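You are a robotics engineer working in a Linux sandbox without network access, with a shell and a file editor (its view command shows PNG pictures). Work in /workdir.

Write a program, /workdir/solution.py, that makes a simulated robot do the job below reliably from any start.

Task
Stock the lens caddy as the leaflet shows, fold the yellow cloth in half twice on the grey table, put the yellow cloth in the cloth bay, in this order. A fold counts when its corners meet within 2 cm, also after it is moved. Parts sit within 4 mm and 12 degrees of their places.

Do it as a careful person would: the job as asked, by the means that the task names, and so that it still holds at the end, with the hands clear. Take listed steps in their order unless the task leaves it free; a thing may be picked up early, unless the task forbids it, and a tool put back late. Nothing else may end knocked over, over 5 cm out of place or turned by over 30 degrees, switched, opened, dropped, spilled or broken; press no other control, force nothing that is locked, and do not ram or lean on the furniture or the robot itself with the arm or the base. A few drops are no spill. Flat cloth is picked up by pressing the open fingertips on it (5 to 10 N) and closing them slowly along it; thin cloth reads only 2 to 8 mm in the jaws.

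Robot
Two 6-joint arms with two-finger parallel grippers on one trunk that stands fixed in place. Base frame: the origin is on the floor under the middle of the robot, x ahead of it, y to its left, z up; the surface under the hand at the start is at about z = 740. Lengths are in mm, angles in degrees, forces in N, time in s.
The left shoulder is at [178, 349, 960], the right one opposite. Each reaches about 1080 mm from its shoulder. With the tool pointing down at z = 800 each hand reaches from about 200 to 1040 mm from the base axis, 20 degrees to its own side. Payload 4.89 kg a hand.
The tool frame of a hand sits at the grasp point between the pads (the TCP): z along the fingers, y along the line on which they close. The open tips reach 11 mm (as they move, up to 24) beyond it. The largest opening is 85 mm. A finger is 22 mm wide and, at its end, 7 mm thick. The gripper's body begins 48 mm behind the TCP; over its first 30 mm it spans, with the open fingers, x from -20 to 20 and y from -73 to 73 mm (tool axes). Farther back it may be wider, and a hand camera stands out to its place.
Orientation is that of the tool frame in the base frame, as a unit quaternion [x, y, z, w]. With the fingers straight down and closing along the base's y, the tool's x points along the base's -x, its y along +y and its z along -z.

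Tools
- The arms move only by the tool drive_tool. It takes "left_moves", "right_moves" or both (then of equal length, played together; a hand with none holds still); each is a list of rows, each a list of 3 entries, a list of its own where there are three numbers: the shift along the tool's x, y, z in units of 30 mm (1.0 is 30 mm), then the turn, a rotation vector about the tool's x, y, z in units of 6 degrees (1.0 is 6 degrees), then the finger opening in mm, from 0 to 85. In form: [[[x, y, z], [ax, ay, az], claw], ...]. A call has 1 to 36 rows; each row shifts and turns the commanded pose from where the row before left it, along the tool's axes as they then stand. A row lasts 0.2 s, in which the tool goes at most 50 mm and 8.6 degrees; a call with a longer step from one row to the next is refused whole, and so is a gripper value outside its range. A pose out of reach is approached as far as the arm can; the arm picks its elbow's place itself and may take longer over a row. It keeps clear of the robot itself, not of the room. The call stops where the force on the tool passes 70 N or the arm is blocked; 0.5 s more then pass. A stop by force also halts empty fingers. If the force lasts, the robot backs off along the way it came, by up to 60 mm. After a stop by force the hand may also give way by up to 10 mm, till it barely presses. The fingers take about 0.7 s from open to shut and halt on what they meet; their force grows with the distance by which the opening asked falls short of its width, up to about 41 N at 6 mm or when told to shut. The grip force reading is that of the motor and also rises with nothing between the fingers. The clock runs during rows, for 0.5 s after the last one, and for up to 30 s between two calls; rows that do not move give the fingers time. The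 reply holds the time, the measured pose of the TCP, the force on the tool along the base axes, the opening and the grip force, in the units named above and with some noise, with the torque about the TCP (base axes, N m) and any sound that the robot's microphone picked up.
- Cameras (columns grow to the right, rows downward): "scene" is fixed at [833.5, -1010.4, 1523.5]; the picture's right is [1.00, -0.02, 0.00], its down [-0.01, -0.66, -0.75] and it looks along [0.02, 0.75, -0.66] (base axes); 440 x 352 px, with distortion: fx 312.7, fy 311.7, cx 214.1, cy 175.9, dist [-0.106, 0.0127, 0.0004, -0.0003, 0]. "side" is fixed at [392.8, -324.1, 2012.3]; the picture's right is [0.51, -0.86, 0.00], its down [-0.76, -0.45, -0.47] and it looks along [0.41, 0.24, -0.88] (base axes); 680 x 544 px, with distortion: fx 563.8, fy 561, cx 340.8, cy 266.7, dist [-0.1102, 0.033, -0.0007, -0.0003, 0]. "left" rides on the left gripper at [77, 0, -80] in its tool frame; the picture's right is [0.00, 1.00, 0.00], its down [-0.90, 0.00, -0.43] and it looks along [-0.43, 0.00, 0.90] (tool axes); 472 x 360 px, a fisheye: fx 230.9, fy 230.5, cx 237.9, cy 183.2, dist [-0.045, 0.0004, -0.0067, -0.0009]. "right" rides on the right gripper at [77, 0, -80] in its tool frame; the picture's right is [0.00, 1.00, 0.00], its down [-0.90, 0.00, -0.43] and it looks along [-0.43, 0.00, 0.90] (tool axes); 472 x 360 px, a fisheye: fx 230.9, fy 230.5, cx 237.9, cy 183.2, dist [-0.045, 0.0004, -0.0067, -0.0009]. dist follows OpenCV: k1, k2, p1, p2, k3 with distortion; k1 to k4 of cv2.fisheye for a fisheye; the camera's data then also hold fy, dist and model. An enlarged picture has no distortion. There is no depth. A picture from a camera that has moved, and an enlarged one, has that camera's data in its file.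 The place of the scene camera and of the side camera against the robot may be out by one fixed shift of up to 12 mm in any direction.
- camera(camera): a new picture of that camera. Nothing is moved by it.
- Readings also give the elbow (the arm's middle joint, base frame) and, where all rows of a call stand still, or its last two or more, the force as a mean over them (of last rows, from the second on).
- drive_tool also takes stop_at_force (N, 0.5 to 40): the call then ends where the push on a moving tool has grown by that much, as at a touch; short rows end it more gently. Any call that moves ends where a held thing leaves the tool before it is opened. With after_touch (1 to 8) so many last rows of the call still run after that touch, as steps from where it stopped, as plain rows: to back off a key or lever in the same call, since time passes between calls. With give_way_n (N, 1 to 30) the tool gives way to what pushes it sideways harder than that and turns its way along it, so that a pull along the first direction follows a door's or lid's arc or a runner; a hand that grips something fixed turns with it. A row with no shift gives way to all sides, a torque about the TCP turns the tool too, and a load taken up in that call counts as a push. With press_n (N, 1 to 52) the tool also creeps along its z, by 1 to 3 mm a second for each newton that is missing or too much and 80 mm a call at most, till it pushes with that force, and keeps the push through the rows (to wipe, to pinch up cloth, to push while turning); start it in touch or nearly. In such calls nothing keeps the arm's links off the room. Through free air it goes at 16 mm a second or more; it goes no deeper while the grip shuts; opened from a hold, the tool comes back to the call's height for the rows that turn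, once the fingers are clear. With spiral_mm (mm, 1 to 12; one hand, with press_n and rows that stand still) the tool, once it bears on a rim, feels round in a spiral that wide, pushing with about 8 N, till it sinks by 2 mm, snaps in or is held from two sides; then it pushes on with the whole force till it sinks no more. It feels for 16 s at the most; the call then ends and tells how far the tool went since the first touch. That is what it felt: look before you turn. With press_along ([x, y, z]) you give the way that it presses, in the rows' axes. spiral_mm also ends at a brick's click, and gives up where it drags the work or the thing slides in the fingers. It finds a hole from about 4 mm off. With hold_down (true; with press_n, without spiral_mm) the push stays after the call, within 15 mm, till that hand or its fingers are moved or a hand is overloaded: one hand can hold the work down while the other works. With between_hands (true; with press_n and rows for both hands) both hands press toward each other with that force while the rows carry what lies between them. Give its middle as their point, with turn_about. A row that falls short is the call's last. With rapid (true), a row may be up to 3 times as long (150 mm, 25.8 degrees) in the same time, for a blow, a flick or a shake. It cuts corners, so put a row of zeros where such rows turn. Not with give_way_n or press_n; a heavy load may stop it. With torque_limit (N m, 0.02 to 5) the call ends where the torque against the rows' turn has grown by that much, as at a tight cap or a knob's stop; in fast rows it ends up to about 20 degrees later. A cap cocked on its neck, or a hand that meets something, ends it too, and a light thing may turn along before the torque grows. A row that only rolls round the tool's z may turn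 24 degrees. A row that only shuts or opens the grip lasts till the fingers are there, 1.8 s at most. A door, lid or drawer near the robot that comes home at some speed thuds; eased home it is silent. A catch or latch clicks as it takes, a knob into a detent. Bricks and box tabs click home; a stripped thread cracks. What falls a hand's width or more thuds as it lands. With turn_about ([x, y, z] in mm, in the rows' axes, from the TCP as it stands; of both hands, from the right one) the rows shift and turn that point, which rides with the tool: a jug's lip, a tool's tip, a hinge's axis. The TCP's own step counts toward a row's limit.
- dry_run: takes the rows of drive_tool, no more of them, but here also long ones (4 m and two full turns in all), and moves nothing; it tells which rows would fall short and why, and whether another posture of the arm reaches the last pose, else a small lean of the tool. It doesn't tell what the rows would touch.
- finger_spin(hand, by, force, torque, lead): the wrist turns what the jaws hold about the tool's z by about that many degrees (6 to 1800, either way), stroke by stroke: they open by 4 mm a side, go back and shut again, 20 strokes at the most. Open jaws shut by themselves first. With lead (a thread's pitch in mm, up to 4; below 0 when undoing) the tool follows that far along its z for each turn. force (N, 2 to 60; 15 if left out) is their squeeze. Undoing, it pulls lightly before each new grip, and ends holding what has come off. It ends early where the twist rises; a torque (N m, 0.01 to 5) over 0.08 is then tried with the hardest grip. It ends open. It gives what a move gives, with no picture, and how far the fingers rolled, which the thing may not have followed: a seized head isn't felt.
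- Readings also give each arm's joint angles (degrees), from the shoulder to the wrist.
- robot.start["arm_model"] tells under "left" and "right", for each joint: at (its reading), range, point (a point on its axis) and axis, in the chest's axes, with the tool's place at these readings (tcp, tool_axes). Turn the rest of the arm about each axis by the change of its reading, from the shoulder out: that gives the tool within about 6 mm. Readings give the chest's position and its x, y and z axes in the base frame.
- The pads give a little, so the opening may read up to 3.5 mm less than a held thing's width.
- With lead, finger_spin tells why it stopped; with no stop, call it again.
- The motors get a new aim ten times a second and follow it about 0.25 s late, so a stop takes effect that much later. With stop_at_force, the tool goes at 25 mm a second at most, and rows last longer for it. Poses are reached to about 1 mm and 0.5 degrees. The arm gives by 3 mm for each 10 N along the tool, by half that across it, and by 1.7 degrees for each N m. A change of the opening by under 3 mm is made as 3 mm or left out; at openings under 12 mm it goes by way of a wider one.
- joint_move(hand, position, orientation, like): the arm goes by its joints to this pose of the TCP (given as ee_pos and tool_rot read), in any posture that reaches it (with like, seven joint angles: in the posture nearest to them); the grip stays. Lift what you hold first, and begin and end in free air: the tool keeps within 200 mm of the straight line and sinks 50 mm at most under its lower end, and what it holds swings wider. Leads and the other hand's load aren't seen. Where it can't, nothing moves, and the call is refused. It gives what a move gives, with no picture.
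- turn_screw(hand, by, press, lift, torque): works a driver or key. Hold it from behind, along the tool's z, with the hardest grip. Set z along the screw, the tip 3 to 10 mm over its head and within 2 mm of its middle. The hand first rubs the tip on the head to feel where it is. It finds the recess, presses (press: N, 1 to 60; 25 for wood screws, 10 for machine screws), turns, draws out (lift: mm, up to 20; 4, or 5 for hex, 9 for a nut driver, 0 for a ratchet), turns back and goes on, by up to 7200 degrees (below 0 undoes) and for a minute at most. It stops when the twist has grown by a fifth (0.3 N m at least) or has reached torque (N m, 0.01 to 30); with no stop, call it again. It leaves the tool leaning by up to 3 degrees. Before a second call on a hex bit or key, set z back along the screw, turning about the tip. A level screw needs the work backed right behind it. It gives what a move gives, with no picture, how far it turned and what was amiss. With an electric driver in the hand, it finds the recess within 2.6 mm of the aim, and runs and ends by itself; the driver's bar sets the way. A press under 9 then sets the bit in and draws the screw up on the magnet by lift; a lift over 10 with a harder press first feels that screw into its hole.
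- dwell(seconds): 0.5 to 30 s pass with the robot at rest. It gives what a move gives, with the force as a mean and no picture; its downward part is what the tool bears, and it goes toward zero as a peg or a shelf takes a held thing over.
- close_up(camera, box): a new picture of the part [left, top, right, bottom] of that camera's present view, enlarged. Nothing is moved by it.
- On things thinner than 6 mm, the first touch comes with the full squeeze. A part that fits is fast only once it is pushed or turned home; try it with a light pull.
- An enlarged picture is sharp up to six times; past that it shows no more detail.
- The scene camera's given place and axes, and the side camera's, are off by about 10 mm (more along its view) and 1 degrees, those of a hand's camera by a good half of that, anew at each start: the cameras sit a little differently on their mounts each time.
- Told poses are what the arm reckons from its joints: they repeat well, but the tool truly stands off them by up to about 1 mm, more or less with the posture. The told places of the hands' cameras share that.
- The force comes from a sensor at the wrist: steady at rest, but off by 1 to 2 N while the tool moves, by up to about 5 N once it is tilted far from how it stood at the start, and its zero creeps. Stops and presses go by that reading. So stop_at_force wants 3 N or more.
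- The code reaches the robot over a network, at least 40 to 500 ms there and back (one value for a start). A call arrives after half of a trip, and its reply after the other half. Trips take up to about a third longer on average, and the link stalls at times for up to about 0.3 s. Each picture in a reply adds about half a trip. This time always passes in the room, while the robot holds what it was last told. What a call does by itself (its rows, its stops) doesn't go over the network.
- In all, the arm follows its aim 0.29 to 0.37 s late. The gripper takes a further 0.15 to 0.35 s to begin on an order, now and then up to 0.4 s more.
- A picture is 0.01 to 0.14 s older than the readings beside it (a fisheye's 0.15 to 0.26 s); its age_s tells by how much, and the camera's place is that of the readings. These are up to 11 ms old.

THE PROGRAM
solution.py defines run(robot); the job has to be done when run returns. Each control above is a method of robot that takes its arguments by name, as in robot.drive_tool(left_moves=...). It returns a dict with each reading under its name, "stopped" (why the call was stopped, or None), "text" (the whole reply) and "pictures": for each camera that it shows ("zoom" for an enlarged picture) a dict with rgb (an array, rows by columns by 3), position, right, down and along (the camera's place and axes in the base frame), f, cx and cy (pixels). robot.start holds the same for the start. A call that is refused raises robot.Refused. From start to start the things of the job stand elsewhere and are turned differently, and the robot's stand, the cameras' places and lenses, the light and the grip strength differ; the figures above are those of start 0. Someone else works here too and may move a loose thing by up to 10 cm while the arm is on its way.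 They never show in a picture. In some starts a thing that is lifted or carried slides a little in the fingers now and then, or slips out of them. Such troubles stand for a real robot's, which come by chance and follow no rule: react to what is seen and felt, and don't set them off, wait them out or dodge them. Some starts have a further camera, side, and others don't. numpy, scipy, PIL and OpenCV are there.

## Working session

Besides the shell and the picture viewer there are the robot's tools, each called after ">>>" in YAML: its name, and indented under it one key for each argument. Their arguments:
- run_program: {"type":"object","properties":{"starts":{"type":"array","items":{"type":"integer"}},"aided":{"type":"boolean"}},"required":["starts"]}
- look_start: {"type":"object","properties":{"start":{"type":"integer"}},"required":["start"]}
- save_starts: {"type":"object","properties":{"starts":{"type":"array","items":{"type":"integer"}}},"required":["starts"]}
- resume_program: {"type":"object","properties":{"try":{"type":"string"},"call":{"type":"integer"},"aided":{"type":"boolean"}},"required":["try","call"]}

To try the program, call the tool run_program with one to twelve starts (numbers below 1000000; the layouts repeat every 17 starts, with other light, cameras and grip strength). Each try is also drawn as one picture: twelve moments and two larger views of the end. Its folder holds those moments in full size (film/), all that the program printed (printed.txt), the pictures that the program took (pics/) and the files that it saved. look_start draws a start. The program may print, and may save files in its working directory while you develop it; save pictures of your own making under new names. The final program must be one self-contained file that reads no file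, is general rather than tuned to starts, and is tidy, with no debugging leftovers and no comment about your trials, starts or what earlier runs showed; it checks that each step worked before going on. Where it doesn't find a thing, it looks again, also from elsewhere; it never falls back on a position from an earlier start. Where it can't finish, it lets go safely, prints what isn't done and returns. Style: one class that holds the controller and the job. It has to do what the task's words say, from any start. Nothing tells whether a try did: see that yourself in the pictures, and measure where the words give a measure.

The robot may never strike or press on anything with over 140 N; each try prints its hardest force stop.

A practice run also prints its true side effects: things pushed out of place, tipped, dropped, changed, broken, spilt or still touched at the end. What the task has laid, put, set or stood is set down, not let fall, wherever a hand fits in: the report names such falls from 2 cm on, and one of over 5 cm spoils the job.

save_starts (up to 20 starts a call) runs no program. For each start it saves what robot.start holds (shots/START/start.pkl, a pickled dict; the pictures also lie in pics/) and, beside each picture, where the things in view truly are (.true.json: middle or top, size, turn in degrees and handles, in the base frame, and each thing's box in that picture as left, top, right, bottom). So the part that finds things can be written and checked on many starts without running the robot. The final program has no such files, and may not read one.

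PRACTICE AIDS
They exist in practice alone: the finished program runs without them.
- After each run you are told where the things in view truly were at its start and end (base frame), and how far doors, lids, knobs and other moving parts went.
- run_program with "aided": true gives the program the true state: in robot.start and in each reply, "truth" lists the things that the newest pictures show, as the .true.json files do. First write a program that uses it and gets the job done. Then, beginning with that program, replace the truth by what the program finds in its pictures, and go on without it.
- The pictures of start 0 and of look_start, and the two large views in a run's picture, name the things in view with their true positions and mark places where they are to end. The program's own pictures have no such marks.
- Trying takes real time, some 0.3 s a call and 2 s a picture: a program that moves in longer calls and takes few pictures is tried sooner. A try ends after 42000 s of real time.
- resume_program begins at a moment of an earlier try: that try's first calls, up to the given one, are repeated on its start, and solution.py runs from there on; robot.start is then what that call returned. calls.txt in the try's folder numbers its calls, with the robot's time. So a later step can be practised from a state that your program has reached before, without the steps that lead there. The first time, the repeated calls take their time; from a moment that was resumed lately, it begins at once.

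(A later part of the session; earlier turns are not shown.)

```bash
cd /workdir && cat src/55_arms.py src/60_cloth_see.py src/65_cloth_hands.py
```

```text
    # -------------------------------------------------------- both arms at once

    def limbs(self, hand, pose):
        """Balls, as x, y, z and radius, that fill a hand and its arm at a pose."""
        rotation = self.attitude(pose)
        along = rotation.apply(UP)
        wrist = pose[:3] - WRIST_BACK * along
        aside = self.turn(self.bearing(hand, wrist)).apply([0.0, 1.0, 0.0])
        link = wrist - WRIST_AHEAD * self.unit(np.cross(along, aside))
        forearm = link + SIDE[hand] * WRIST_ASIDE * aside
        back = self.shoulder[hand] - forearm
        rise = self.unit(np.cross(aside, back)) * np.sqrt(max(0.0, ARM_SPAN ** 2 - back @ back))
        elbow, inboard = forearm + 0.47 * back + 0.5 * rise, -SIDE[hand] * WRIST_ASIDE * aside
        balls = [np.c_[pose[:3] + rotation.apply(HAND_BALLS[:, :3]), HAND_BALLS[:, 3]]]
        for start, end, radius in ((wrist + 60 * along, wrist - 15 * along, 58), (link, forearm, 58),
                                   (forearm, elbow, 52), (elbow, elbow + inboard, 66),
                                   (elbow + inboard, self.shoulder[hand] + inboard, 60)):
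            balls.append(np.c_[np.linspace(start, end, 7), np.full(7, radius)])
        return np.vstack(balls)

    @staticmethod
    def apart(some, others):
        """The least distance between two sets of balls."""
        distances = np.linalg.norm(some[:, None, :3] - others[:, :3], axis=-1)
        return (distances - some[:, None, 3] - others[:, 3]).min(initial=1000.0)

    def tips_at(self, place, yaw, pitch=0.0, roll=0.0):
        """The pose that has the shut fingers' tips at a place."""
        pose = np.array([0, 0, 0, yaw, pitch, roll], float)
        pose[:3] = place - self.attitude(pose).apply(self.tip_length(0) * UP)
        return pose

    def tips(self, hand):
        pose = self.pose(hand)
        return pose[:3] + self.attitude(pose).apply(self.tip_length(0) * UP)

    def allowed(self, hand, options, rises):
        """Of the options, each a cost and a pose, those that clear the room at these rises; the cheapest first."""
        for cost, pose in sorted(options, key=lambda option: option[0]):
            if all(self.fits(hand, self.raised(pose, rise), 5, PINCH) for rise in rises):
                balls = self.limbs(hand, pose)
                over = balls[2:][balls[2:, 0] + balls[2:, 3] > self.table[0][0]]
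                if self.apart(balls, self.clutter) > 2 and (over[:, 2] - over[:, 3] > TABLE_Z).all():
                    yield cost, pose, balls

    def easiest(self, options, rises=(0,), gap=ARM_GAP):
        """The least cost at which each hand takes one of its options clear of the other, and the poses."""
        streams = [self.allowed(hand, options[hand], rises) for hand in options]
        found = [[] for _ in options]
        for count in (1, 8, 60):
            found = [some + list(islice(stream, count)) for some, stream in zip(found, streams)]
            for choice in sorted(product(*found), key=lambda choice: sum(option[0] for option in choice)):
                if len(choice) < 2 or self.apart(choice[0][2], choice[1][2]) > gap:
                    return sum(option[0] for option in choice), {hand: one[1] for hand, one in zip(options, choice)}
        return np.inf, None

    # ---------------------------------------------------------- seeing the cloth

    def spot_cloth(self, pictures):
        """Points all over the cloth, roughly; none if the pictures don't show it."""
        grid = self.plane(self.table[0], self.table[1], 8.0, TABLE_Z + 20)
        yellow = self.share(pictures, [self.coloured(picture, "yellow") for picture in pictures], grid)[0]
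        return grid[ndimage.binary_opening(yellow > 0.5, iterations=2)]

    def cloth_mask(self, picture, pixels, least):
        """Which of a grid of pixels show the largest yellow patch; None if it has fewer than so many."""
        yellow = self.sample(self.coloured(picture, "yellow"), pixels) > 0.5
        patches = ndimage.label(ndimage.binary_opening(ndimage.binary_closing(yellow, iterations=2)))[0]
        sizes = np.bincount(patches.ravel(), minlength=2)[1:]
        if sizes.max() < least:
            return None
        mask = ndimage.binary_fill_holes(patches == 1 + sizes.argmax())
        tone = self.sample(picture["tone"], pixels)
        tint = 1 - tone[..., 2] / np.maximum(tone[..., 0], 0.05)
        mask = (ndimage.binary_erosion(mask, iterations=3)
                | ndimage.binary_dilation(mask, iterations=2) & (tint > 0.62 * np.median(tint[mask])))
        return ndimage.gaussian_filter(mask.astype(float), 1.0) > 0.5

    def trace(self, picture, low, high):
        """The cloth as a picture shows it from above, mapped at 1 mm to the pixel between two places; or None.

        depth is the distance from its outline, positive inside, and rough how much it is creased.
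        """
        grid = self.plane(low, high, 1.0, self.ground((low + high) / 2) + 2)
        pixels = self.project(picture, grid)
        tone = self.sample(picture["tone"], pixels)
        mask = self.cloth_mask(picture, pixels, 0.07 * CLOTH ** 2)
        if mask is None:
            return None
        outline = max(cv2.findContours(mask.astype(np.uint8), cv2.RETR_EXTERNAL, cv2.CHAIN_APPROX_NONE)[0], key=len)
        outline = ndimage.gaussian_filter1d(outline[:, 0, ::-1].astype(float), 1.5, axis=0, mode="wrap")
        run = np.cumsum(np.linalg.norm(outline - np.roll(outline, 1, 0), axis=1))
        outline = np.stack([np.interp(np.arange(0, run[-1], 1.0), run, axis, period=run[-1]) for axis in outline.T], -1)
        depth = ndimage.distance_transform_edt(mask) - ndimage.distance_transform_edt(~mask)
        shade = np.log(tone[..., :2].mean(-1) + 0.05)
        rough = ndimage.gaussian_gradient_magnitude(shade, 2.0) * (depth > 5)
        shown = ndimage.binary_erosion(self.sample(picture["open"], pixels) > 0.99)
        return dict(grid=grid, origin=grid[0, 0, :2], depth=depth, rough=rough, outline=outline + grid[0, 0, :2],
                    middle=grid[mask].mean(0), area=mask.sum() / CLOTH ** 2, whole=shown[depth > -4].all())

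    def relief(self, pictures, grid):
        """How high the cloth stands over a grid: the level at which its weave matches in pictures taken side by side."""
        levels = np.arange(-7.5, 50, 1.5)
        layers = [np.dstack([np.log(picture["rgb"][..., :2].mean(-1) + 8), picture["open"] * self.coloured(picture, "yellow")])
                  for picture in pictures]
        costs = []
        for level in levels:
            weaves, missed = [], 0.0
            for picture, layer in zip(pictures, layers):
                shade, yellow = cv2.split(self.sample(layer, self.project(picture, grid + level * UP)))
                weave = ndimage.gaussian_filter(shade, 1.0) - ndimage.gaussian_filter(shade, (1.0, 3.5))
                weaves.append(weave / np.sqrt(cv2.GaussianBlur(weave ** 2, (0, 0), 3.0) + 1e-6))
                missed += (1 - yellow) / len(pictures)
            costs.append(cv2.GaussianBlur(np.var(weaves, 0) + 0.6 * missed, (0, 0), 4.0))
        best = np.clip(np.argmin(costs, 0), 1, len(levels) - 2)
        below, at, above = np.take_along_axis(np.array(costs), np.array([best - 1, best, best + 1]), 0)
        height = levels[best] + 1.5 * np.clip((below - above) / np.maximum(2 * (below + above - 2 * at), 1e-6), -1, 1)
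        glare = self.sample(pictures[0]["rgb"][..., 0], self.project(pictures[0], grid)) > 250
        return np.where((at < 0.62 * np.median(costs, 0)) & (ndimage.uniform_filter(1.0 * glare, 15) < 0.4), height, 0.0)

    def mapped(self, cloth, key, points):
        """The values of one of the cloth's maps at these points."""
        return self.sample(cloth[key], (np.asarray(points)[..., :2] - cloth["origin"])[..., ::-1], -300.0)

    def bends(self, cloth, arm):
        """The angle at each point of the outline between the points that far along it on both sides."""
        outline = cloth["outline"]
        ahead, behind = (self.unit(np.roll(outline, shift, 0) - outline) for shift in (-arm, arm))
        angles = np.degrees(np.arccos(np.clip(np.sum(ahead * behind, -1), -1, 1)))
        return np.where(self.mapped(cloth, "depth", outline + 11 * self.unit(ahead + behind)) > 0, angles, 180)

    def vertices(self, cloth):
        """The outline's corners, each with its place, its angle and the ends of its two straight sides.

        clean tells how flat and square it is, and trust how likely it is a corner of the cloth itself:
        those are sharp, where a fold is round, and often have a whole side of the cloth beside them.
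        """
        outline, angles = cloth["outline"], self.bends(cloth, 22)
        tips = np.clip(ndimage.minimum_filter1d(self.bends(cloth, 6), 17, mode="wrap"), 100, 150)
        found = []
        for index in np.flatnonzero((angles == ndimage.minimum_filter1d(angles, 41, mode="wrap")) & (angles < 145)):
            place, ways, ends = outline[index], [], []
            for way in (1, -1):
                side = np.roll(outline, -index, 0)[::way][4:int(1.1 * CLOTH)]
                ways.append(self.unit(side[30:50].mean(0) - side[:12].mean(0)))
                lengths = [length for length in range(10, len(side), 3)
                           if self.bow(side[:length]) < 2.5 + 0.035 * length]
                ends.append(side[max(lengths, default=10)])
            angle = np.degrees(np.arccos(ways[0] @ ways[1]))
            patch = self.plane((6, 6), (56, 56), 2.0, 0)[..., :2].reshape(-1, 2)
            rough = np.percentile(self.mapped(cloth, "rough", place + patch[patch.sum(1) < 70] @ ways), 95)
            runs = np.linalg.norm(ends - place, axis=1)
            clean = np.exp(-((angle - 90) / 24) ** 2 - (rough / 0.022) ** 2) * min(1.0, runs.min() / 60)
            whole = np.exp(-((runs - 0.97 * CLOTH) / 20) ** 2).max()
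            odds = np.exp((116 - tips[index]) / 10 + 1.7 * whole + 1.9 * clean + 0.09 * max(0, 75 - angle))
            found.append(dict(place=place, angle=angle, ends=ends, clean=clean, trust=odds / (1 + odds)))
        return found

    def bow(self, line):
        """How far a line of points strays from the chord between its ends."""
        along = self.unit(line[-1] - line[0])
        return np.abs((line - line[0]) @ [-along[1], along[0]]).max()

    def see_cloth(self, near):
        """Looks down on the cloth near a place till it is wholly in view; returns its map, or None."""
        hands = HANDS if self.ground(near) > TABLE_Z else HANDS[::-1]
        for hand, distance in ((hands[0], 370), (hands[0], 370), (hands[0], 450), (hands[1], 450)):
            middle = np.r_[near[:2], self.ground(near) + 2]
            poses = [self.viewpoint(hand, middle + [0, aside, 0], distance, 0) for aside in (0, 60, -60)]
            if any(pose is None for pose in poses):
                continue
            self.park(OTHER[hand])
            self.opening[hand] = 85.0
            if self.travel(hand, poses[0], rest=2):
                continue
            cloth = self.trace(self.look(hand), middle - 280, middle + 280)
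            if cloth is not None and cloth["whole"]:
                low, high = cloth["outline"].min(0) - 20, cloth["outline"].max(0) + 20
                bounds = np.c_[cloth["outline"], np.full(len(cloth["outline"]), middle[2])][::10, None] + 25 * AROUND
                pictures = [self.look(hand, bounds)]
                for pose in poses[1:]:
                    self.go(hand, pose, rest=3)
                    pictures.append(self.look(hand, bounds))
                cloth = self.trace(pictures[0], low, high)
                self.keep("cloth", dict(p=pictures, t=self.truth("yellow cloth"), low=low, high=high))
            if cloth is not None and cloth["whole"]:
                return dict(cloth, height=self.relief(pictures, cloth["grid"]))
            near = near if cloth is None else cloth["middle"]
        return None

    def leeway(self, points):
        """How far these points lie inside the free part of the table."""
        return self.sample(self.free, (points[..., :2] - self.table[0] + 200)[..., ::-1] / 4, -200.0)

    def find_cloth(self, near):
        """The cloth's map, from near a place or else from wherever on the table it lies."""
        for hand in (*HANDS[::-1], None):
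            cloth = None if near is None else self.see_cloth(near)
            if cloth is not None:
                self.cl("STATE")
                return cloth
            points = self.spot_cloth(self.overview(hand)) if hand else []
            near = np.median(points, 0) if len(points) else None
        raise self.Unfinished("the cloth was not found")

    def map_room(self):
        """Maps the free part of the table and fills what stands on it with balls."""
        grid = self.plane(self.table[0] - 200, self.table[1] + 200, 4.0, TABLE_Z)
        local = self.caddy[1].inv().apply(grid.reshape(-1, 3) - self.caddy[0]).reshape(grid.shape)
        outside = (np.abs(local[..., :2]) - CADDY_HALF).max(-1)
        free = ((grid[..., :2] > self.table[0]) & (grid[..., :2] < self.table[1])).all(-1) & (outside > 0)
        walls = (np.abs(outside + 2) < 2) | (outside < 0) & (np.abs(local[..., 1] - BAY_MIDDLE[1] + BAY_HALF[1] + 2) < 2)
        balls = [np.insert(grid[walls][::3] + (CADDY_TOP - 5) * UP, 3, 5.0, axis=1)]
        for name, (foot, rotation) in self.parts.items():
            radius = PARTS[name]["hole"][2]
            axis = np.linspace(radius, self.height(name) - radius / 2, 5)[:, None] * rotation.apply(UP)
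            balls.append(np.insert(foot + axis, 3, radius + 2, axis=1))
            free &= np.linalg.norm(grid[..., :2] - foot[:2], axis=-1) > radius + 10
        if self.leaflet is not None:
            behind, aside, _ = np.moveaxis(grid - self.leaflet, -1, 0)
            free &= (behind < -8) | (behind > EASEL_DEPTH) | (np.abs(aside) > EASEL_HALF + 8)
            board = [self.leaflet + [6, y, 4] + share * EASEL_TOP for share in np.linspace(0, 1, 13)
                     for y in np.linspace(8 - EASEL_HALF, EASEL_HALF - 8, 15)]
            balls.append(np.insert(board, 3, 22.0, axis=1))
        self.free = 4 * (ndimage.distance_transform_edt(free) - ndimage.distance_transform_edt(~free))
        self.clutter = np.vstack(balls)

    # -------------------------------------------------------- handling the cloth

    def pinch_options(self, place, yaw, opening, cost=0.0):
        """Costs and poses at which the open fingertips stand on both sides of a place, at any pitch."""
        options, place = [], np.r_[place[:2], self.ground(place)]
        for pitch in range(-40, 41, 8):
            pose = np.array([0, 0, 0, yaw, pitch, 0], float)
            touch = [np.clip(pitch / 2, -7, 7), 0, self.tip_length(opening) + 1.5]
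            pose[:3] = place - self.attitude(pose).apply(touch)
            options.append((cost + abs(pitch) / 6 + pitch ** 2 / 150, pose))
        return options

    def ridge_options(self, hand, place, inward, opening):
        """Pinches that raise a ridge along a way into the cloth, with the camera outside it if that can be."""
        yaws = self.wrap(self.heading(inward) + np.array([0, 180]), self.bearing(hand, place))
        return [option for yaw, cost in zip(yaws, (0, 12)) for option in self.pinch_options(place, yaw, opening, cost)]

    def corner_options(self, hand, cloth, place, inward):
        """Pinches, at every yaw, as near to a place on the outline as can be; best with their ridge along a way inward.

        Both fingertips have to stand on the cloth unless it is bunched up between them.
        """
        spots = self.plane(place - 70, place + 70, 2.0, 0).reshape(-1, 3)
        spots = spots[(self.mapped(cloth, "depth", spots) > 7) & (spots[:, 0] > self.table[0][0] + 22)]
        bunched = self.mapped(cloth, "height", spots) > 9
        costs = np.linalg.norm(spots[:, :2] - place, axis=1) / 2
        costs += 0.7 * np.maximum(0, 14 - self.mapped(cloth, "depth", spots))
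        costs += sum(25 * (np.linalg.norm(spots[:, :2] - miss[:2], axis=1) < 26) for miss in self.missed)
        low = self.clutter[self.clutter[:, 2] < TABLE_Z + CADDY_TOP]
        costs += 3 * np.maximum(0, 36 - np.linalg.norm(spots[:, None, :2] - low[:, :2], axis=-1).min(1))
        options = []
        for askew in range(-180, 180, 15) if len(spots) else ():
            yaw = self.wrap(self.heading(inward) + askew, self.bearing(hand, place))
            pads = self.turn(yaw).apply([[0, PINCH / 2 + 3, 0], [0, -PINCH / 2 - 3, 0]])
            short = np.maximum(0, 7 - self.mapped(cloth, "depth", spots[:, None] + pads).min(1))
            total = costs + np.where(short < 3.5, 0.7 * short, np.where(bunched, 6.0, 100.0))
            cost = total.min() + 9 * np.sin(np.radians(askew)) ** 2 + abs(askew) / 30 + 4 * (askew != 0)
            options += self.pinch_options(spots[total.argmin()], yaw, PINCH, cost) if total.min() < 100 else []
        return options

    def unshifted(self, hand, cloth):
        """Whether a hand's camera shows the cloth where it was mapped."""
        picture = self.look(hand)
        grid = self.plane(self.tips(hand) - 90, self.tips(hand) + 90, 3.0, TABLE_Z + 3)
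        yellow, shown = self.share([picture], [self.coloured(picture, "yellow")], grid)
        depth = self.mapped(cloth, "depth", grid)
        blur = np.percentile(cloth["height"][cloth["depth"] > 5], 95)
        inside, outside = (shown > 0) & (depth > 8 + blur / 2), (shown > 0) & (depth < -12 - 1.5 * blur)
        wrong = np.sum(inside & (yellow < 0.5)) + np.sum(outside & (yellow > 0.5))
        self.note("unshifted", hand, wrong, inside.sum(), picture=picture if wrong > 20 else None)
        return wrong < 40 + 0.12 * inside.sum()

    def outside(self, hand, pose, middle, rise):
        """The pose raised, and drawn away from the middle between the hands as far as there is room."""
        away = np.r_[(pose[:2] - middle[:2]) / max(50.0, np.linalg.norm(pose[:2] - middle[:2])), 0, 0, 0, 0]
        options = [(-by, self.raised(pose, rise) + by * away) for by in (40, 20)]
        return next(self.allowed(hand, options, (0,)), (0, self.raised(pose, rise)))[1]

    def pinch(self, cloth, poses, heading, opening, anchor=None):
        """Pinches the cloth up with one hand or both, to draw it off along a heading; tells whether they hold it.

        While the jaws shut, the fingertips on the side of the anchor, a place, stand still.
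        """
        across = self.turn(heading).apply([0, 1, 0])
        middle = np.mean([pose[:3] for pose in poses.values()], 0)
        self.opening.update({hand: opening for hand in poses})
        if not (self.assemble({hand: self.outside(hand, pose, middle, HOVER) for hand, pose in poses.items()})
                and not self.move({hand: [self.raised(pose, 45)] for hand, pose in poses.items()}, step=25.0, rest=2)
                and all(self.unshifted(hand, cloth) for hand in poses)):
            return False
        self.move({hand: [self.raised(pose, 20)] for hand, pose in poses.items()}, step=15.0)
        self.move({hand: [self.raised(pose, 2)] for hand, pose in poses.items()}, step=5.0, stop_at_force=5)
        self.facing = heading
        for hand, pose in poses.items():
            inward = 0 * UP if anchor is None else self.unit(np.r_[anchor[:2] - self.tips(hand)[:2], 0])
            self.pinched[hand] = dict(side=np.sign((pose[:3] - middle) @ across), twist=pose[3] - heading, pitch=pose[4],
                                      slide=self.turn(-pose[3]).apply(inward) * [0, 1, 0])
        self.gather(np.r_[opening, opening, np.arange(opening - 5, 0, -5), 0, 0, 0], 7)
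        self.note("pinched", *[x for hand in poses for x in (hand, self.pose(hand), self.pose(hand)[:3] - poses[hand][:3], self.width(hand))])
        self.move({hand: [self.raised(self.pose(hand), 15)] for hand in poses}, step=8.0)
        self.missed += [pose[:3] for hand, pose in poses.items() if not self.grips(hand)]
        return self.holds_cloth()

    def gather(self, openings, press):
        """Takes the jaws through these openings with their tips pressed on the cloth, each hand along its slide."""
        rows = {}
        for hand, grip in self.pinched.items():
            pose = self.pose(hand)
            way = self.attitude(pose).inv().apply(self.turn(pose[3]).apply(grip["slide"]))
            changes = np.diff(openings, prepend=self.opening[hand])
            rows[hand] = [[(-way * change / 60).tolist(), [0, 0, 0], float(opening)]
                          for opening, change in zip(openings, changes)]
            self.opening[hand] = float(openings[-1])
        self.drive(rows, press_n=press)

    def grips(self, hand):
        return self.width(hand) > 0.6

    def holds_cloth(self):
        return all(self.grips(hand) for hand in self.pinched)

    def hold(self):
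        """The middle between the pinching fingertips, and their span."""
        tips = np.array([self.tips(hand) for hand in self.pinched])
        return tips.mean(0), np.linalg.norm(tips[0] - tips[-1])

    def stance(self, middle, heading, span, grips=None):
        """The cost and the poses, leaning as little as they may, of holding the cloth in this way."""
        options = {}
        for hand, grip in (grips or self.pinched).items():
            place = middle + self.turn(heading).apply([0, grip["side"] * span / 2, 0])
            wanted = heading + grip["twist"]
            yaw = np.clip(wanted, *(self.bearing(hand, place) + np.array([-145, 145])))
            sideways = 1.5 if place[2] > TABLE_Z + 35 else 6.0
            options[hand] = [(np.hypot(pitch - grip["pitch"], sideways * roll) / 3 + abs(wanted - yaw),
                              self.tips_at(place, yaw, pitch, roll)) for pitch, roll in LEANS if sideways * abs(roll) < 150]
        return self.easiest(options)

    def bring(self, *stations, **options):
        """Carries the pinched cloth through stations of middle, heading and span; tells whether it got there."""
        middle, span = self.hold()
        last, ways = np.r_[middle, self.facing, span], []
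        for station in (np.r_[station] for station in stations):
            count = 1 + int(max(abs(station[3] - last[3]) / 25, np.linalg.norm(station[:3] - last[:3]) / 170))
            ways += [self.stance(at[:3], *at[3:])[1] for at in np.linspace(last, station, count + 1)[1:]]
            last = station
        if None in ways:
            self.note("NO STANCE", stations)
            return False
        stopped = self.move({hand: [way[hand] for way in ways] for hand in self.pinched}, **options)
        self.facing = last[3] + np.mean([self.pose(hand)[3] - ways[-1][hand][3] for hand in self.pinched]) * bool(stopped)
        return not stopped and self.holds_cloth()

    def stretch(self, most):
        """Draws the hands apart till the cloth between them is taut, and eases off a little."""
        middle, span = self.hold()
        poses = self.stance(middle, self.facing, most)[1]
        if poses is not None:
            self.move({hand: [pose] for hand, pose in poses.items()}, step=2.5, stop_at_force=3.5)
        middle, span = self.hold()
        self.note("stretched", span, self.now["left_force"], self.now["right_force"], self.width("left"), self.width("right"))
        return self.holds_cloth() and self.bring((middle, self.facing, span - 8), step=10.0, rest=2)

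    def plan_lay(self, footprint, path, ends, headings, aim):
        """The stations along which the hanging cloth is laid on a free part of the table, or None.

        The footprint and the path, as steps ahead and up, are given from where the hands' middle
        ends, with x along their heading. It ends at one of the ends, best with the cloth near the aim;
        headings rates each heading.
        """
        plans, span = [], self.hold()[1]
        for heading, awkward in headings.items():
            turn = self.turn(heading)
            room = self.leeway(ends[:, None] + turn.apply(footprint)).min(1)
            reach = np.linalg.norm(ends + turn.apply(footprint.mean(0)) - aim, axis=1)
            costs = 2 * np.maximum(0, 25 - room) + reach / 10 + awkward
            plans += [(costs[index], ends[index], heading) for index in np.argsort(costs)[:1 + 10 // len(headings)]]
        best = np.inf, None
        for cost, end, heading in sorted(plans, key=lambda plan: plan[0])[:10]:
            way = self.turn(heading).apply([1, 0, 0])
            stations = [(end + ahead * way + up * UP, heading, span) for ahead, up in path]
            if cost < best[0]:
                cost += sum(self.stance(*station)[0] for station in (*stations[:2], stations[-1])) / 3
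                best = min(best, (cost, stations), key=lambda plan: plan[0])
        self.note("lay plan", best[0], best[1] and best[1][-1])
        return best[1]

    def lay(self, depth, half_width, awkward):
        """Lays the cloth, which hangs this deep, out by drawing it along the table; tells whether that went as planned."""
        footprint = self.footprint((25, half_width), (-235, max(half_width, 85)), (-depth - DRAG, 20))
        path = [(-depth - DRAG, depth + 15), (-DRAG - 20, 35), (0, LOW)]
        ends = self.plane(self.table[0], self.table[1], 12.0, TABLE_Z).reshape(-1, 3)
        headings = {heading: awkward(heading) for heading in self.wrap(np.arange(0, 360, 15), self.facing)}
        stations = self.plan_lay(footprint, path, ends, headings, WORKPLACE)
        return (stations is not None and self.bring(stations[0], step=30.0, rest=6)
                and self.bring(*stations[1:], step=22.0, rest=2))

    def lay_over_edge(self, length, half_width, aim):
        """Lets the cloth hang down before the table and draws it in over the edge, which opens its hems.

        Tells whether that went as planned.
        """
        reach = length + 25
        footprint = self.footprint((20, half_width), (-length, half_width))
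        path = [(-reach - 70, length + 40), (-reach - 55, 40), (-reach, 26), (-45, 22), (0, LOW)]
        ends = self.plane(self.table[0] + [reach, 0], [self.table[0][0] + reach + 1, self.table[1][1]], 20.0, TABLE_Z)[0]
        stations = self.plan_lay(footprint, path, ends, {self.wrap(0.0, self.facing): 0}, aim)
        return (stations is not None and self.bring(stations[0], step=30.0, rest=3)
                and self.bring(*stations[1:], step=22.0, rest=2))

    def unpinch(self, smooth):
        """Sets the pinched cloth down, lowering it first if it still hangs, and lifts the hands off it.

        To smooth it, the fingertips press on it while they part, and come off it gently, as it is stretched then.
        Returns the place near which it lies.
        """
        (middle, span), hands = self.hold(), list(self.pinched)
        if middle[2] > self.ground(middle) + 30:
            places = self.plane(self.table[0], self.table[1], 20.0, TABLE_Z).reshape(-1, 3)
            place = places[np.argmax(np.minimum(self.leeway(places), 150) - np.linalg.norm(places - WORKPLACE, axis=1) / 5)]
            self.note("LOWERING", middle, place)
            self.bring((np.r_[place[:2], max(middle[2], TRAVEL_Z)], self.facing, span), step=25.0)
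            self.bring((place + 18 * UP, self.facing, span), step=25.0)
        middle = self.hold()[0]
        if smooth:
            self.move({hand: [self.raised(self.pose(hand), self.ground(middle) + 4 - self.tips(hand)[2])] for hand in hands},
                      step=5.0, stop_at_force=4)
            self.cl("touch")
            self.gather(np.r_[0, 0, 0, np.linspace(12, PINCH + 15, 9), PINCH + 15, PINCH + 15], 6)
            self.move({hand: [self.raised(self.pose(hand), 4)] for hand in hands}, step=0.6)
        else:
            self.jaws({hand: 30.0 for hand in hands}, 5)
        self.cl("opened")
        self.pinched = {}
        self.move({hand: [self.raised(self.pose(hand), 40)] for hand in hands}, step=10.0)
        self.move({hand: [self.outside(hand, self.pose(hand), middle, HOVER - 40)] for hand in hands}, step=25.0)
        return middle
```

```bash
cd /workdir && cat src/70_spread.py src/72_edge.py
```

```text
    # ------------------------------------------------------- spreading the cloth

    @staticmethod
    def footprint(*corners):
        """Points all over a shape that is symmetric about the x axis, from the corners of one half."""
        return np.array([[x, share * y, 0] for first, second in zip(corners, corners[1:])
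                         for x, y in np.linspace(first, second, 6) for share in np.linspace(-1, 1, 7)])

    def corner_holds(self, cloth, pairs):
        """Places by which the crumpled cloth could be taken up, one each or else two, and how much they promise."""
        corners = self.vertices(cloth)
        for corner in corners:
            corner["used"] = any(np.linalg.norm(place[:2] - corner["place"]) < 60 for place in self.released)
        holds = [(0.12 + 0.3 * corner["trust"] - abs(corner["angle"] - 70) / 600 - 0.3 * corner["used"], [corner["place"]])
                 for corner in corners]
        ends = [(corner, dict(place=end, trust=0.0, clean=0.0, used=False)) for corner in corners for end in corner["ends"]]
        for one, other in [*combinations(corners, 2), *ends] if pairs else ():
            span = np.linalg.norm(one["place"] - other["place"])
            straight = np.abs(self.mapped(cloth, "depth", np.linspace(one["place"], other["place"], 20))).max() < 16
            value = 0.2 * (one["trust"] + other["trust"]) + 0.15 * (one["clean"] + other["clean"])
            value += 0.25 * min(1.0, span / (CLOTH - 15)) - 0.6 * (one["used"] and other["used"])
            if span < 1.14 * CLOTH:
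                value += 0.3 * one["trust"] * other["trust"] + 0.12 * straight
            if span > 135:
                holds.append((value, [one["place"], other["place"]]))
        self.note("corners", *[(c["place"].astype(int).tolist(), int(c["angle"]), round(float(c["clean"]), 1), round(float(c["trust"]), 1), self.dev_trust(c)) for c in corners])
        return holds

    def edge_holds(self, cloth):
        """The edges of a roughly square cloth as holds. Laying it mends the edge that trails, so best is a sound
        edge across from a flawed one; the near edge can't be drawn in over the table's."""
        corners, flaws = self.quadrangle(cloth), self.edge_flaws(cloth).sum(0)
        near = np.argmin(corners[:, 0] + np.roll(corners[:, 0], 1))
        self.note("edges", *[np.r_[(corners[k] + corners[k - 1]) / 2, flaws[k]].round() for k in range(4)])
        return [(2 + np.clip(flaws[k - 2] - flaws[k], -50, 50) / 60 - 0.9 * (k == near), [corners[k - 1], corners[k]])
                for k in range(4)]

    def plan_hold(self, cloth, places):
        """The cost of pinching these places, the poses, and the heading behind which the cloth trails."""
        middle = np.mean(places, 0)
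        way = self.unit(middle - cloth["middle"][:2] + [12, 0])
        if len(places) == 1:
            choices = [{"right": places[0]}, {"left": places[0]}]
        else:
            line = self.unit(places[0] - places[1])
            way = way - (way @ line) * line
            choices = [dict(zip(HANDS, order)) for order in (places, places[::-1])
                       if (order[0] - order[1]) @ [0, 1] > -0.3 * np.linalg.norm(order[0] - order[1])]
        plans = []
        for choice in choices:
            options = {hand: self.corner_options(hand, cloth, place, self.dev_splay * self.unit(middle - place) - way)
                       for hand, place in choice.items()}
            cost, poses = self.easiest(options, (0, HOVER), ARM_GAP + PINCH / 2)
            if len(choice) > 1:
                cost += abs(self.wrap(self.heading(choice["left"] - choice["right"]) - 100)) / 4
                cost += 40 * (self.wrap(self.heading(choice["left"] - choice["right"]) - self.heading(way)) < 0)
            plans.append((cost + 30 * ("right" not in choice), poses, self.heading(way)))
        return min(plans, key=lambda plan: plan[0])

    def off_line(self, heading, wanted):
        """How far the line from the right hand to the left would be from a wanted one, at this heading."""
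        return abs(heading + self.wrap(90 * self.pinched["left"]["side"] + self.facing, 90) - self.facing - wanted)

    def lay_spread(self):
        """Lays the cloth that hangs between both hands, over the table's edge if they face that way."""
        span = self.hold()[1]
        if self.pinched["left"]["side"] > 0:
            return self.lay_over_edge(np.interp(span, [200, 280], [235, 200]), span / 2 + 35, WORKPLACE)
        return self.lay(CLOTH, span / 2 + 25, lambda heading: self.off_line(heading, 90) / 1.5)

    def shake_out(self, cloth):
        """Takes the cloth up by its best corners and lays it out anew; returns the place near which it then lies."""
        # Small, and no larger than before two hands last laid it: it is doubled up and has to hang from one corner.
        doubled = cloth["area"] < min(0.45, self.last_area + 0.04)
        holds = self.corner_holds(cloth, not doubled) + (self.edge_holds(cloth) if cloth["area"] > 0.75 else [])
        holds = [(value + self.chance.normal(0, 0.04), places) for value, places in holds]
        self.folds = 0
        best, poses = -np.inf, None
        for value, places in sorted(holds, key=lambda hold: -hold[0]):
            if value > best + 0.02:
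                cost, *plan = self.plan_hold(cloth, places)
                self.note("hold", value, cost, *[place.round() for place in places])
                if value - cost / 400 > best:
                    best, (poses, heading), anchor = value - cost / 400, plan, np.mean(places, 0)
        if poses is None:
            raise self.Unfinished("the cloth lies out of reach")
        laid = False
        if self.pinch(cloth, poses, heading, PINCH, anchor if len(poses) > 1 else None):
            middle, span = self.hold()
            self.cl("taken")
            over = np.r_[(middle[:2] + cloth["middle"][:2]) / 2, TABLE_Z + 1.2 * CLOTH]
            if len(poses) == 1:
                laid = (self.bring((over, heading, 0), step=30.0)
                        and self.lay(1.3 * CLOTH, 20, lambda heading: abs(self.wrap(heading + 90)) / 3))
            else:
                square = min(heading + np.arange(-180, 181, 5), key=lambda heading: self.off_line(heading, 90))
                laid = (self.bring((over - 100 * UP, heading, span), (over, square, span), step=30.0, rest=3)
                        and self.stretch(1.36 * CLOTH) and self.dev_hang()
                        and self.lay_spread())
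        if not self.pinched:
            return cloth["middle"]
        self.note("laid", laid, *[self.width(hand) for hand in self.pinched])
        if laid:
            self.released, self.missed = [self.tips(hand) for hand in self.pinched], []
            self.last_area = cloth["area"] if len(poses) > 1 else 0.0
        return self.unpinch(True) - self.turn(self.facing).apply([120 * laid, 0, 0])

    def rectangle(self, cloth):
        """The middle and the half sides, as vectors, of the least rectangle round the cloth; the short side first."""
        corners = cv2.boxPoints(cv2.minAreaRect(cloth["outline"].astype(np.float32))).astype(float)
        return corners.mean(0), *sorted([(corners[1] - corners[0]) / 2, (corners[2] - corners[1]) / 2], key=np.linalg.norm)

    def quadrangle(self, cloth):
        """The cloth's four outermost points in turn, beginning with the ends of a long side."""
        _, short, long = (self.unit(way) for way in self.rectangle(cloth))
        reach = cloth["outline"] @ np.array([short - long, short + long, long - short, -long - short]).T
        return np.array([cloth["outline"][far > far.max() - 1.5].mean(0) for far in reach.T])

    def edge_flaws(self, cloth):
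        """By how many mm each edge, which ends at a corner of the quadrangle, is short, bowed, and spoilt by a hem."""
        corners = self.quadrangle(cloth)
        edges = np.linspace(np.roll(corners, 1, 0), corners, 21)
        band = edges[2:-2, None] + np.arange(8, 23, 2)[:, None, None] * self.unit(corners.mean(0) - edges[10])
        raised = self.mapped(cloth, "height", band) - np.median(cloth["height"][cloth["depth"] > 35])
        return np.array([np.abs(CLOTH - np.linalg.norm(edges[-1] - edges[0], axis=1)),
                         np.abs(self.mapped(cloth, "depth", edges)).max(0), 4 * np.clip(raised, -3, 10).mean((0, 1))])

    def diagonals(self, cloth):
        corners = self.quadrangle(cloth)
        return np.linalg.norm(corners[:2] - corners[2:], axis=1)

    def flaw(self, cloth):
        """By how many mm the cloth misses lying flat with its four corners out."""
        if cloth["area"] < 0.75:
            return CLOTH
        self.note("flaw", self.edge_flaws(cloth).round(), self.diagonals(cloth).round(), cloth["area"], np.percentile(cloth["height"][cloth["depth"] > 5], [10, 50, 90, 99]))
        return max(self.edge_flaws(cloth)[:2].max(), 0.8 * abs(np.linalg.norm(self.diagonals(cloth)) - 2 * CLOTH))

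    def stroke(self, strokes):
        """Sets the shut fingertips of one hand or both on the cloth and slides them, each from a place by a shift.

        Tells whether they could get there.
        """
        options = {hand: [option for askew in range(-90, 91, 30) for option in
                          self.pinch_options(place, self.bearing(hand, place) + askew, 0.0, abs(askew) / 30)]
                   for hand, (place, _) in strokes.items()}
        shifts = {hand: np.r_[shift, 0, 0, 0, 0] for hand, (_, shift) in strokes.items()}
        options = {hand: [(cost, pose) for cost, pose in options[hand]
                          if any(self.allowed(hand, [(cost, pose + shifts[hand])], (0,)))] for hand in strokes}
        poses = self.easiest(options, (0, HOVER))[1]
        if poses is None:
            return False
        middle = np.mean([pose[:3] for pose in poses.values()], 0)
        self.opening.update({hand: 0.0 for hand in poses})
        if (not self.assemble({hand: self.outside(hand, pose, middle, HOVER) for hand, pose in poses.items()})
                or self.move({hand: [self.raised(pose, 18)] for hand, pose in poses.items()}, step=25.0)):
            return False
        self.move({hand: [self.raised(pose, 1)] for hand, pose in poses.items()}, step=5.0, stop_at_force=3)
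        self.drive({hand: self.still(hand, 4) for hand in poses}, press_n=4)
        self.move({hand: [self.pose(hand) + shifts[hand]] for hand in poses}, step=2.5, rest=2, press_n=4)
        self.cl("drawn")
        self.move({hand: [self.raised(self.pose(hand) - 3 * self.unit(shifts[hand]), 3)] for hand in poses}, step=0.8)
        self.move({hand: [self.raised(self.pose(hand), HOVER)] for hand in poses}, step=20.0)
        return True

    def true_up(self, cloth):
        """Draws the flat cloth out along its shorter diagonal, towards a square; returns the place near which it lies."""
        diagonals = self.diagonals(cloth)
        left, right = sorted(self.quadrangle(cloth)[diagonals.argmin()::2], key=lambda end: -end[1])
        line, by = self.unit(left - right), np.ptp(diagonals) / 8 + self.dev_iron
        self.note("iron", diagonals, by)
        self.stroke(dict(left=(left - 28 * line, by * line), right=(right + 28 * line, -by * line)))
        return cloth["middle"]

    # ---------------------------------------- taking the cloth at the table's edge

    def find_edge(self):
        """Measures where exactly the table's front edge runs."""
        points = np.linspace(-220, 220, 80)[:, None] * AROUND[1]
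        outline = points, np.tile(AROUND[1], (len(points), 1)), {}
        shifts = np.arange(-16.0, 17.0)[:, None] * AROUND[0]
        self.park("left")
        self.opening["right"] = 85.0
        for lane in (-150, -300, 0):
            place = np.array([self.table[0][0], lane, TABLE_Z])
            pose = self.viewpoint("right", place + [90, 0, 0], 280, 0)
            if pose is not None and not self.travel("right", pose, rest=3):
                picture = self.look("right")
                scores = self.sweep(picture, lambda *_: outline, (place, Rotation.identity()), shifts, 1.0)
                body = place + shifts[scores.argmax()], Rotation.identity()
                body, quality = self.align(picture, lambda *_: outline, body, [2, 0, 0, 0, 0, 0])
                self.note("edge", body[0], self.table[0], quality, scores.max(), picture=picture, shape=lambda *_: outline, body=body)
                if quality > 0.5:
                    self.table[0][0] = body[0][0]
                    return
        raise self.Unfinished("the table's edge was not made out")

    def slide(self, cloth, place, along, moves):
        """Presses one hand's open fingertips on the cloth, on both sides of a place, and slides it.

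        moves are the places to which that one goes, each with the angle by which the cloth has then been turned.
        Tells whether the hand got there.
        """
        plans = []
        for hand, twist in product(HANDS, (90, -90)):
            yaw = self.wrap(self.heading(along) + twist, self.bearing(hand, place))
            for options in zip(*(self.pinch_options(to, yaw + angle, STRADDLE) for to, angle in [(place, 0), *moves])):
                cost = options[0][0] + 3 * (hand == "left") + abs(yaw + moves[-1][1] / 2 - self.bearing(hand, place)) / 60
                plans.append((cost, hand, [pose for _, pose in options]))
        for cost, hand, way in sorted(plans, key=lambda plan: plan[0]):
            if all(any(self.allowed(hand, [(cost, pose)], (0, HOVER))) for pose in self.passed(way)):
                break
        else:
            return False
        self.note("slide", hand, cost, *way)
        self.opening[hand] = STRADDLE
        if (not self.assemble({hand: self.raised(way[0], HOVER)})
                or self.go(hand, self.raised(way[0], 45), step=25.0, rest=2) or not self.unshifted(hand, cloth)):
            return False
        self.go(hand, self.raised(way[0], 20), step=15.0)
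        self.go(hand, self.raised(way[0], 2), step=5.0, stop_at_force=3)
        self.drive({hand: self.still(hand, 4)}, press_n=self.dev_press)
        self.cl("pressed")
        sunk = self.pose(hand)[2] - way[0][2]
        stopped = self.go(hand, *(self.raised(pose, sunk) for pose in way[1:]), step=self.dev_speed, rest=2, press_n=self.dev_press)
        self.cl("slid")
        self.note("slid", self.pose(hand) - way[-1], self.now[hand + "_force"])
        self.go(hand, self.raised(self.pose(hand), 8), step=2.5)
        self.go(hand, self.raised(self.pose(hand), HOVER), step=25.0)
        return not stopped

    def offer(self, cloth, corners, lanes):
        """Slides the cloth till its side between two corners stands out over the table's edge.

        lanes rates the values of y at which that side's middle might come to lie. Returns the place near which it lies.
        """
        middle, place = corners.mean(0), cloth["middle"]
        inward = self.unit(corners[0] - corners[1])[::-1] * [1, -1]
        inward *= np.sign(inward @ (place[:2] - middle))
        angle = -self.heading(inward)
        outline = np.c_[cloth["outline"][::12] - place[:2], np.zeros(len(cloth["outline"][::12]))]
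        turned = self.turn(angle).apply(outline)
        back = self.turn(angle).apply(np.r_[place[:2] - middle, 0])
        ends = {lane: np.array([self.table[0][0] - TAB, lane, TABLE_Z]) + back for lane in lanes}
        end = min(ends, key=lambda lane: lanes[lane] + abs(ends[lane][1] - place[1]) / 12
                  + 2 * max(0, 20 - self.leeway(np.maximum(ends[lane] + turned, self.table[0][0] * AROUND[0] + [40, -9999, 0])).min()))
        moves = [(ends[end], angle)]
        if abs(angle) > 15:
            swept = np.vstack([self.turn(part).apply(outline) for part in np.linspace(0, angle, 8)])
            spots = self.plane(self.table[0], self.table[1], 10.0, TABLE_Z).reshape(-1, 3)
            costs = (np.linalg.norm(spots - place, axis=1) + np.linalg.norm(spots - ends[end], axis=1)) / 12
            spots, costs = spots[costs < costs.min() + 40], costs[costs < costs.min() + 40]
            spot = spots[np.argmin(costs + 2 * np.maximum(0, 8 - self.leeway(spots[:, None] + swept).min(1)))]
            moves = [(spot, 0), (spot, angle), *moves]
        _, short, long = self.rectangle(cloth)
        along = long if np.linalg.norm(long) > 1.4 * np.linalg.norm(short) else corners[0] - corners[1]
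        return ends[end] if self.slide(cloth, place, along, moves) else place

    def face_pose(self, hand, flat, place, heading=0.0, swing=0.0, tilt=0.0, opening=0.0):
        """The pose that has the lower fingertip at a place.

        flat is the tool's rotation as it clamps a cloth that lies straight ahead. From there it is tilted
        about the line on which it closes, swung further over, and turned to a heading.
        """
        across = flat.inv().apply(AROUND[1])
        tip = np.array([0, -np.sign(flat.apply(AROUND[1])[0]) * opening / 2, self.tip_length(opening)])
        tip += 11 * abs(across[2]) * self.unit(UP - across[2] * across)
        rotation = Rotation.from_euler("ZY", [heading, -swing], degrees=True) * flat * Rotation.from_euler("y", tilt, degrees=True)
        return self.pose_of(hand, place - rotation.apply(tip), rotation)

    def clamp_options(self, hand, y, sides, leans):
        """Costs and poses at which a hand clamps the cloth at the table's edge, with its camera on one of these sides."""
        options, place = [], np.array([self.table[0][0] - 3, y, TABLE_Z + 10])
        for side, lean, tilt in product(sides, leans, range(-30, 31, 10)):
            flat = Rotation.from_euler("YX", [-lean, tilt], degrees=True) * self.attitude([0, 0, 0, -90 * side, 0, 0])
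            if self.fits(hand, self.face_pose(hand, flat, place - [35, 0, 45], opening=85.0)):
                options.append((abs(lean - leans[0]) + abs(tilt) / 3 + tilt ** 2 / 100, self.face_pose(hand, flat, place)))
        return options

    def face_stance(self, flats, middle, heading, swing, span, give=24):
        """The cost and the poses of holding the clamped cloth in this way; the hands may give by some degrees."""
        options = {}
        for hand, flat in flats.items():
            place = middle + self.turn(heading).apply([0, SIDE[hand] * span / 2, 0])
            options[hand] = [(abs(more) / 3 + abs(tilt), self.face_pose(hand, flat, place, heading, swing + more, tilt))
                             for more, tilt in product(range(-give, give + 1, 6), repeat=2)]
        return self.easiest(options)

    def carry(self, *stations, **options):
        """Takes the clamped cloth through stations of middle, heading and swing; tells whether it got there."""
        ways, span = [], self.station[5]
        for station in (np.r_[(*station, span)] for station in stations):
            count = 1 + int(max(abs(station[3] - self.station[3]) / 25, np.linalg.norm(station[:3] - self.station[:3]) / 170))
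            ways += [self.face_stance(self.clamped, at[:3], *at[3:])[1] for at in np.linspace(self.station, station, count + 1)[1:]]
            self.station = station
        if None in ways:
            self.note("NO FACE STANCE", stations)
            return False
        return not self.move({hand: [way[hand] for way in ways] for hand in self.clamped}, **options)

    def work_jaws(self, places, heading, openings):
        """Takes the clamping jaws through these openings while their lower fingertips stay at their places."""
        ways = {}
        for hand, flat in self.clamped.items():
            rotation, lower = self.attitude(self.pose(hand)), -np.sign(flat.apply(AROUND[1])[0])
            tips = np.array([[0, lower * opening / 2, self.tip_length(opening)] for opening in [self.opening[hand], *openings]])
            ways[hand] = [[(-step / 30).tolist(), [0, 0, 0], float(opening)] for step, opening in zip(np.diff(tips, axis=0), openings)]
            self.opening[hand] = float(openings[-1])
        return self.drive(ways)

    def clamp(self, cloth, flats, lanes, thickness):
        """Shuts the jaws across the cloth where it stands out over the table's edge, each hand at its y.

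        The lower finger comes up from below. Tells whether that went as planned.
        """
        def at(ahead, up):
            return {hand: self.face_pose(hand, flat, np.array([self.table[0][0] + ahead, lanes[hand], TABLE_Z + up]), opening=85.0)
                    for hand, flat in flats.items()}

        def way(*steps):
            return {hand: [at(*step)[hand] for step in steps] for hand in flats}

        deep = min(36.0, *(85 * abs(flat.apply(AROUND[1])[2]) - 12 - thickness for flat in flats.values()))
        self.opening.update({hand: 85.0 for hand in flats})
        if (not self.assemble(at(-35, 70)) or self.move(way((-35, 10)), step=25.0, rest=2)
                or not all(self.unshifted(hand, cloth) for hand in flats)):
            return False
        if (self.move(way((-35, -deep), (-12, -deep)), step=12.0) or self.move(way((-3, -deep)), step=4.0, rest=1, stop_at_force=6)
                or self.dev_peek("under") or self.move(way((-3, 2 + thickness)), step=5.0, rest=1, stop_at_force=6)):
            self.move(way((-35, -deep), (-35, 70)), step=15.0)
            return False
        self.dev_peek("risen")
        self.clamped = flats
        self.station = np.r_[self.table[0][0] - 3, np.mean(list(lanes.values())), TABLE_Z + 2 + thickness, 0, 0, np.ptp(list(lanes.values()))]
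        stopped = self.work_jaws(None, 0, np.r_[np.arange(77, 20, -8), 15, 9, 3, 0, 0, 0])
        self.dev_peek("shut")
        self.note("clamped", *[x for hand in flats for x in (hand, self.width(hand), self.now[hand + "_grip_force"], self.now[hand + "_force"])])
        return not stopped

    def unclamp(self, back):
        """Opens the clamping jaws and draws the lower fingers from under the cloth, this far back and then up."""
        self.work_jaws(None, 0, [0, 8, 14, 20, 20, 20])
        self.dev_peek("opened")
        hands, self.clamped = list(self.clamped), {}
        way = self.turn(self.station[3]).apply([-back, 0, 0])
        self.move({hand: [self.pose(hand) + np.r_[way + (36 - back) * UP, 0, 0, 0]] for hand in hands}, step=4.0)
        self.dev_peek("drawn")
        self.move({hand: [self.raised(self.pose(hand), HOVER)] for hand in hands}, step=20.0)
```

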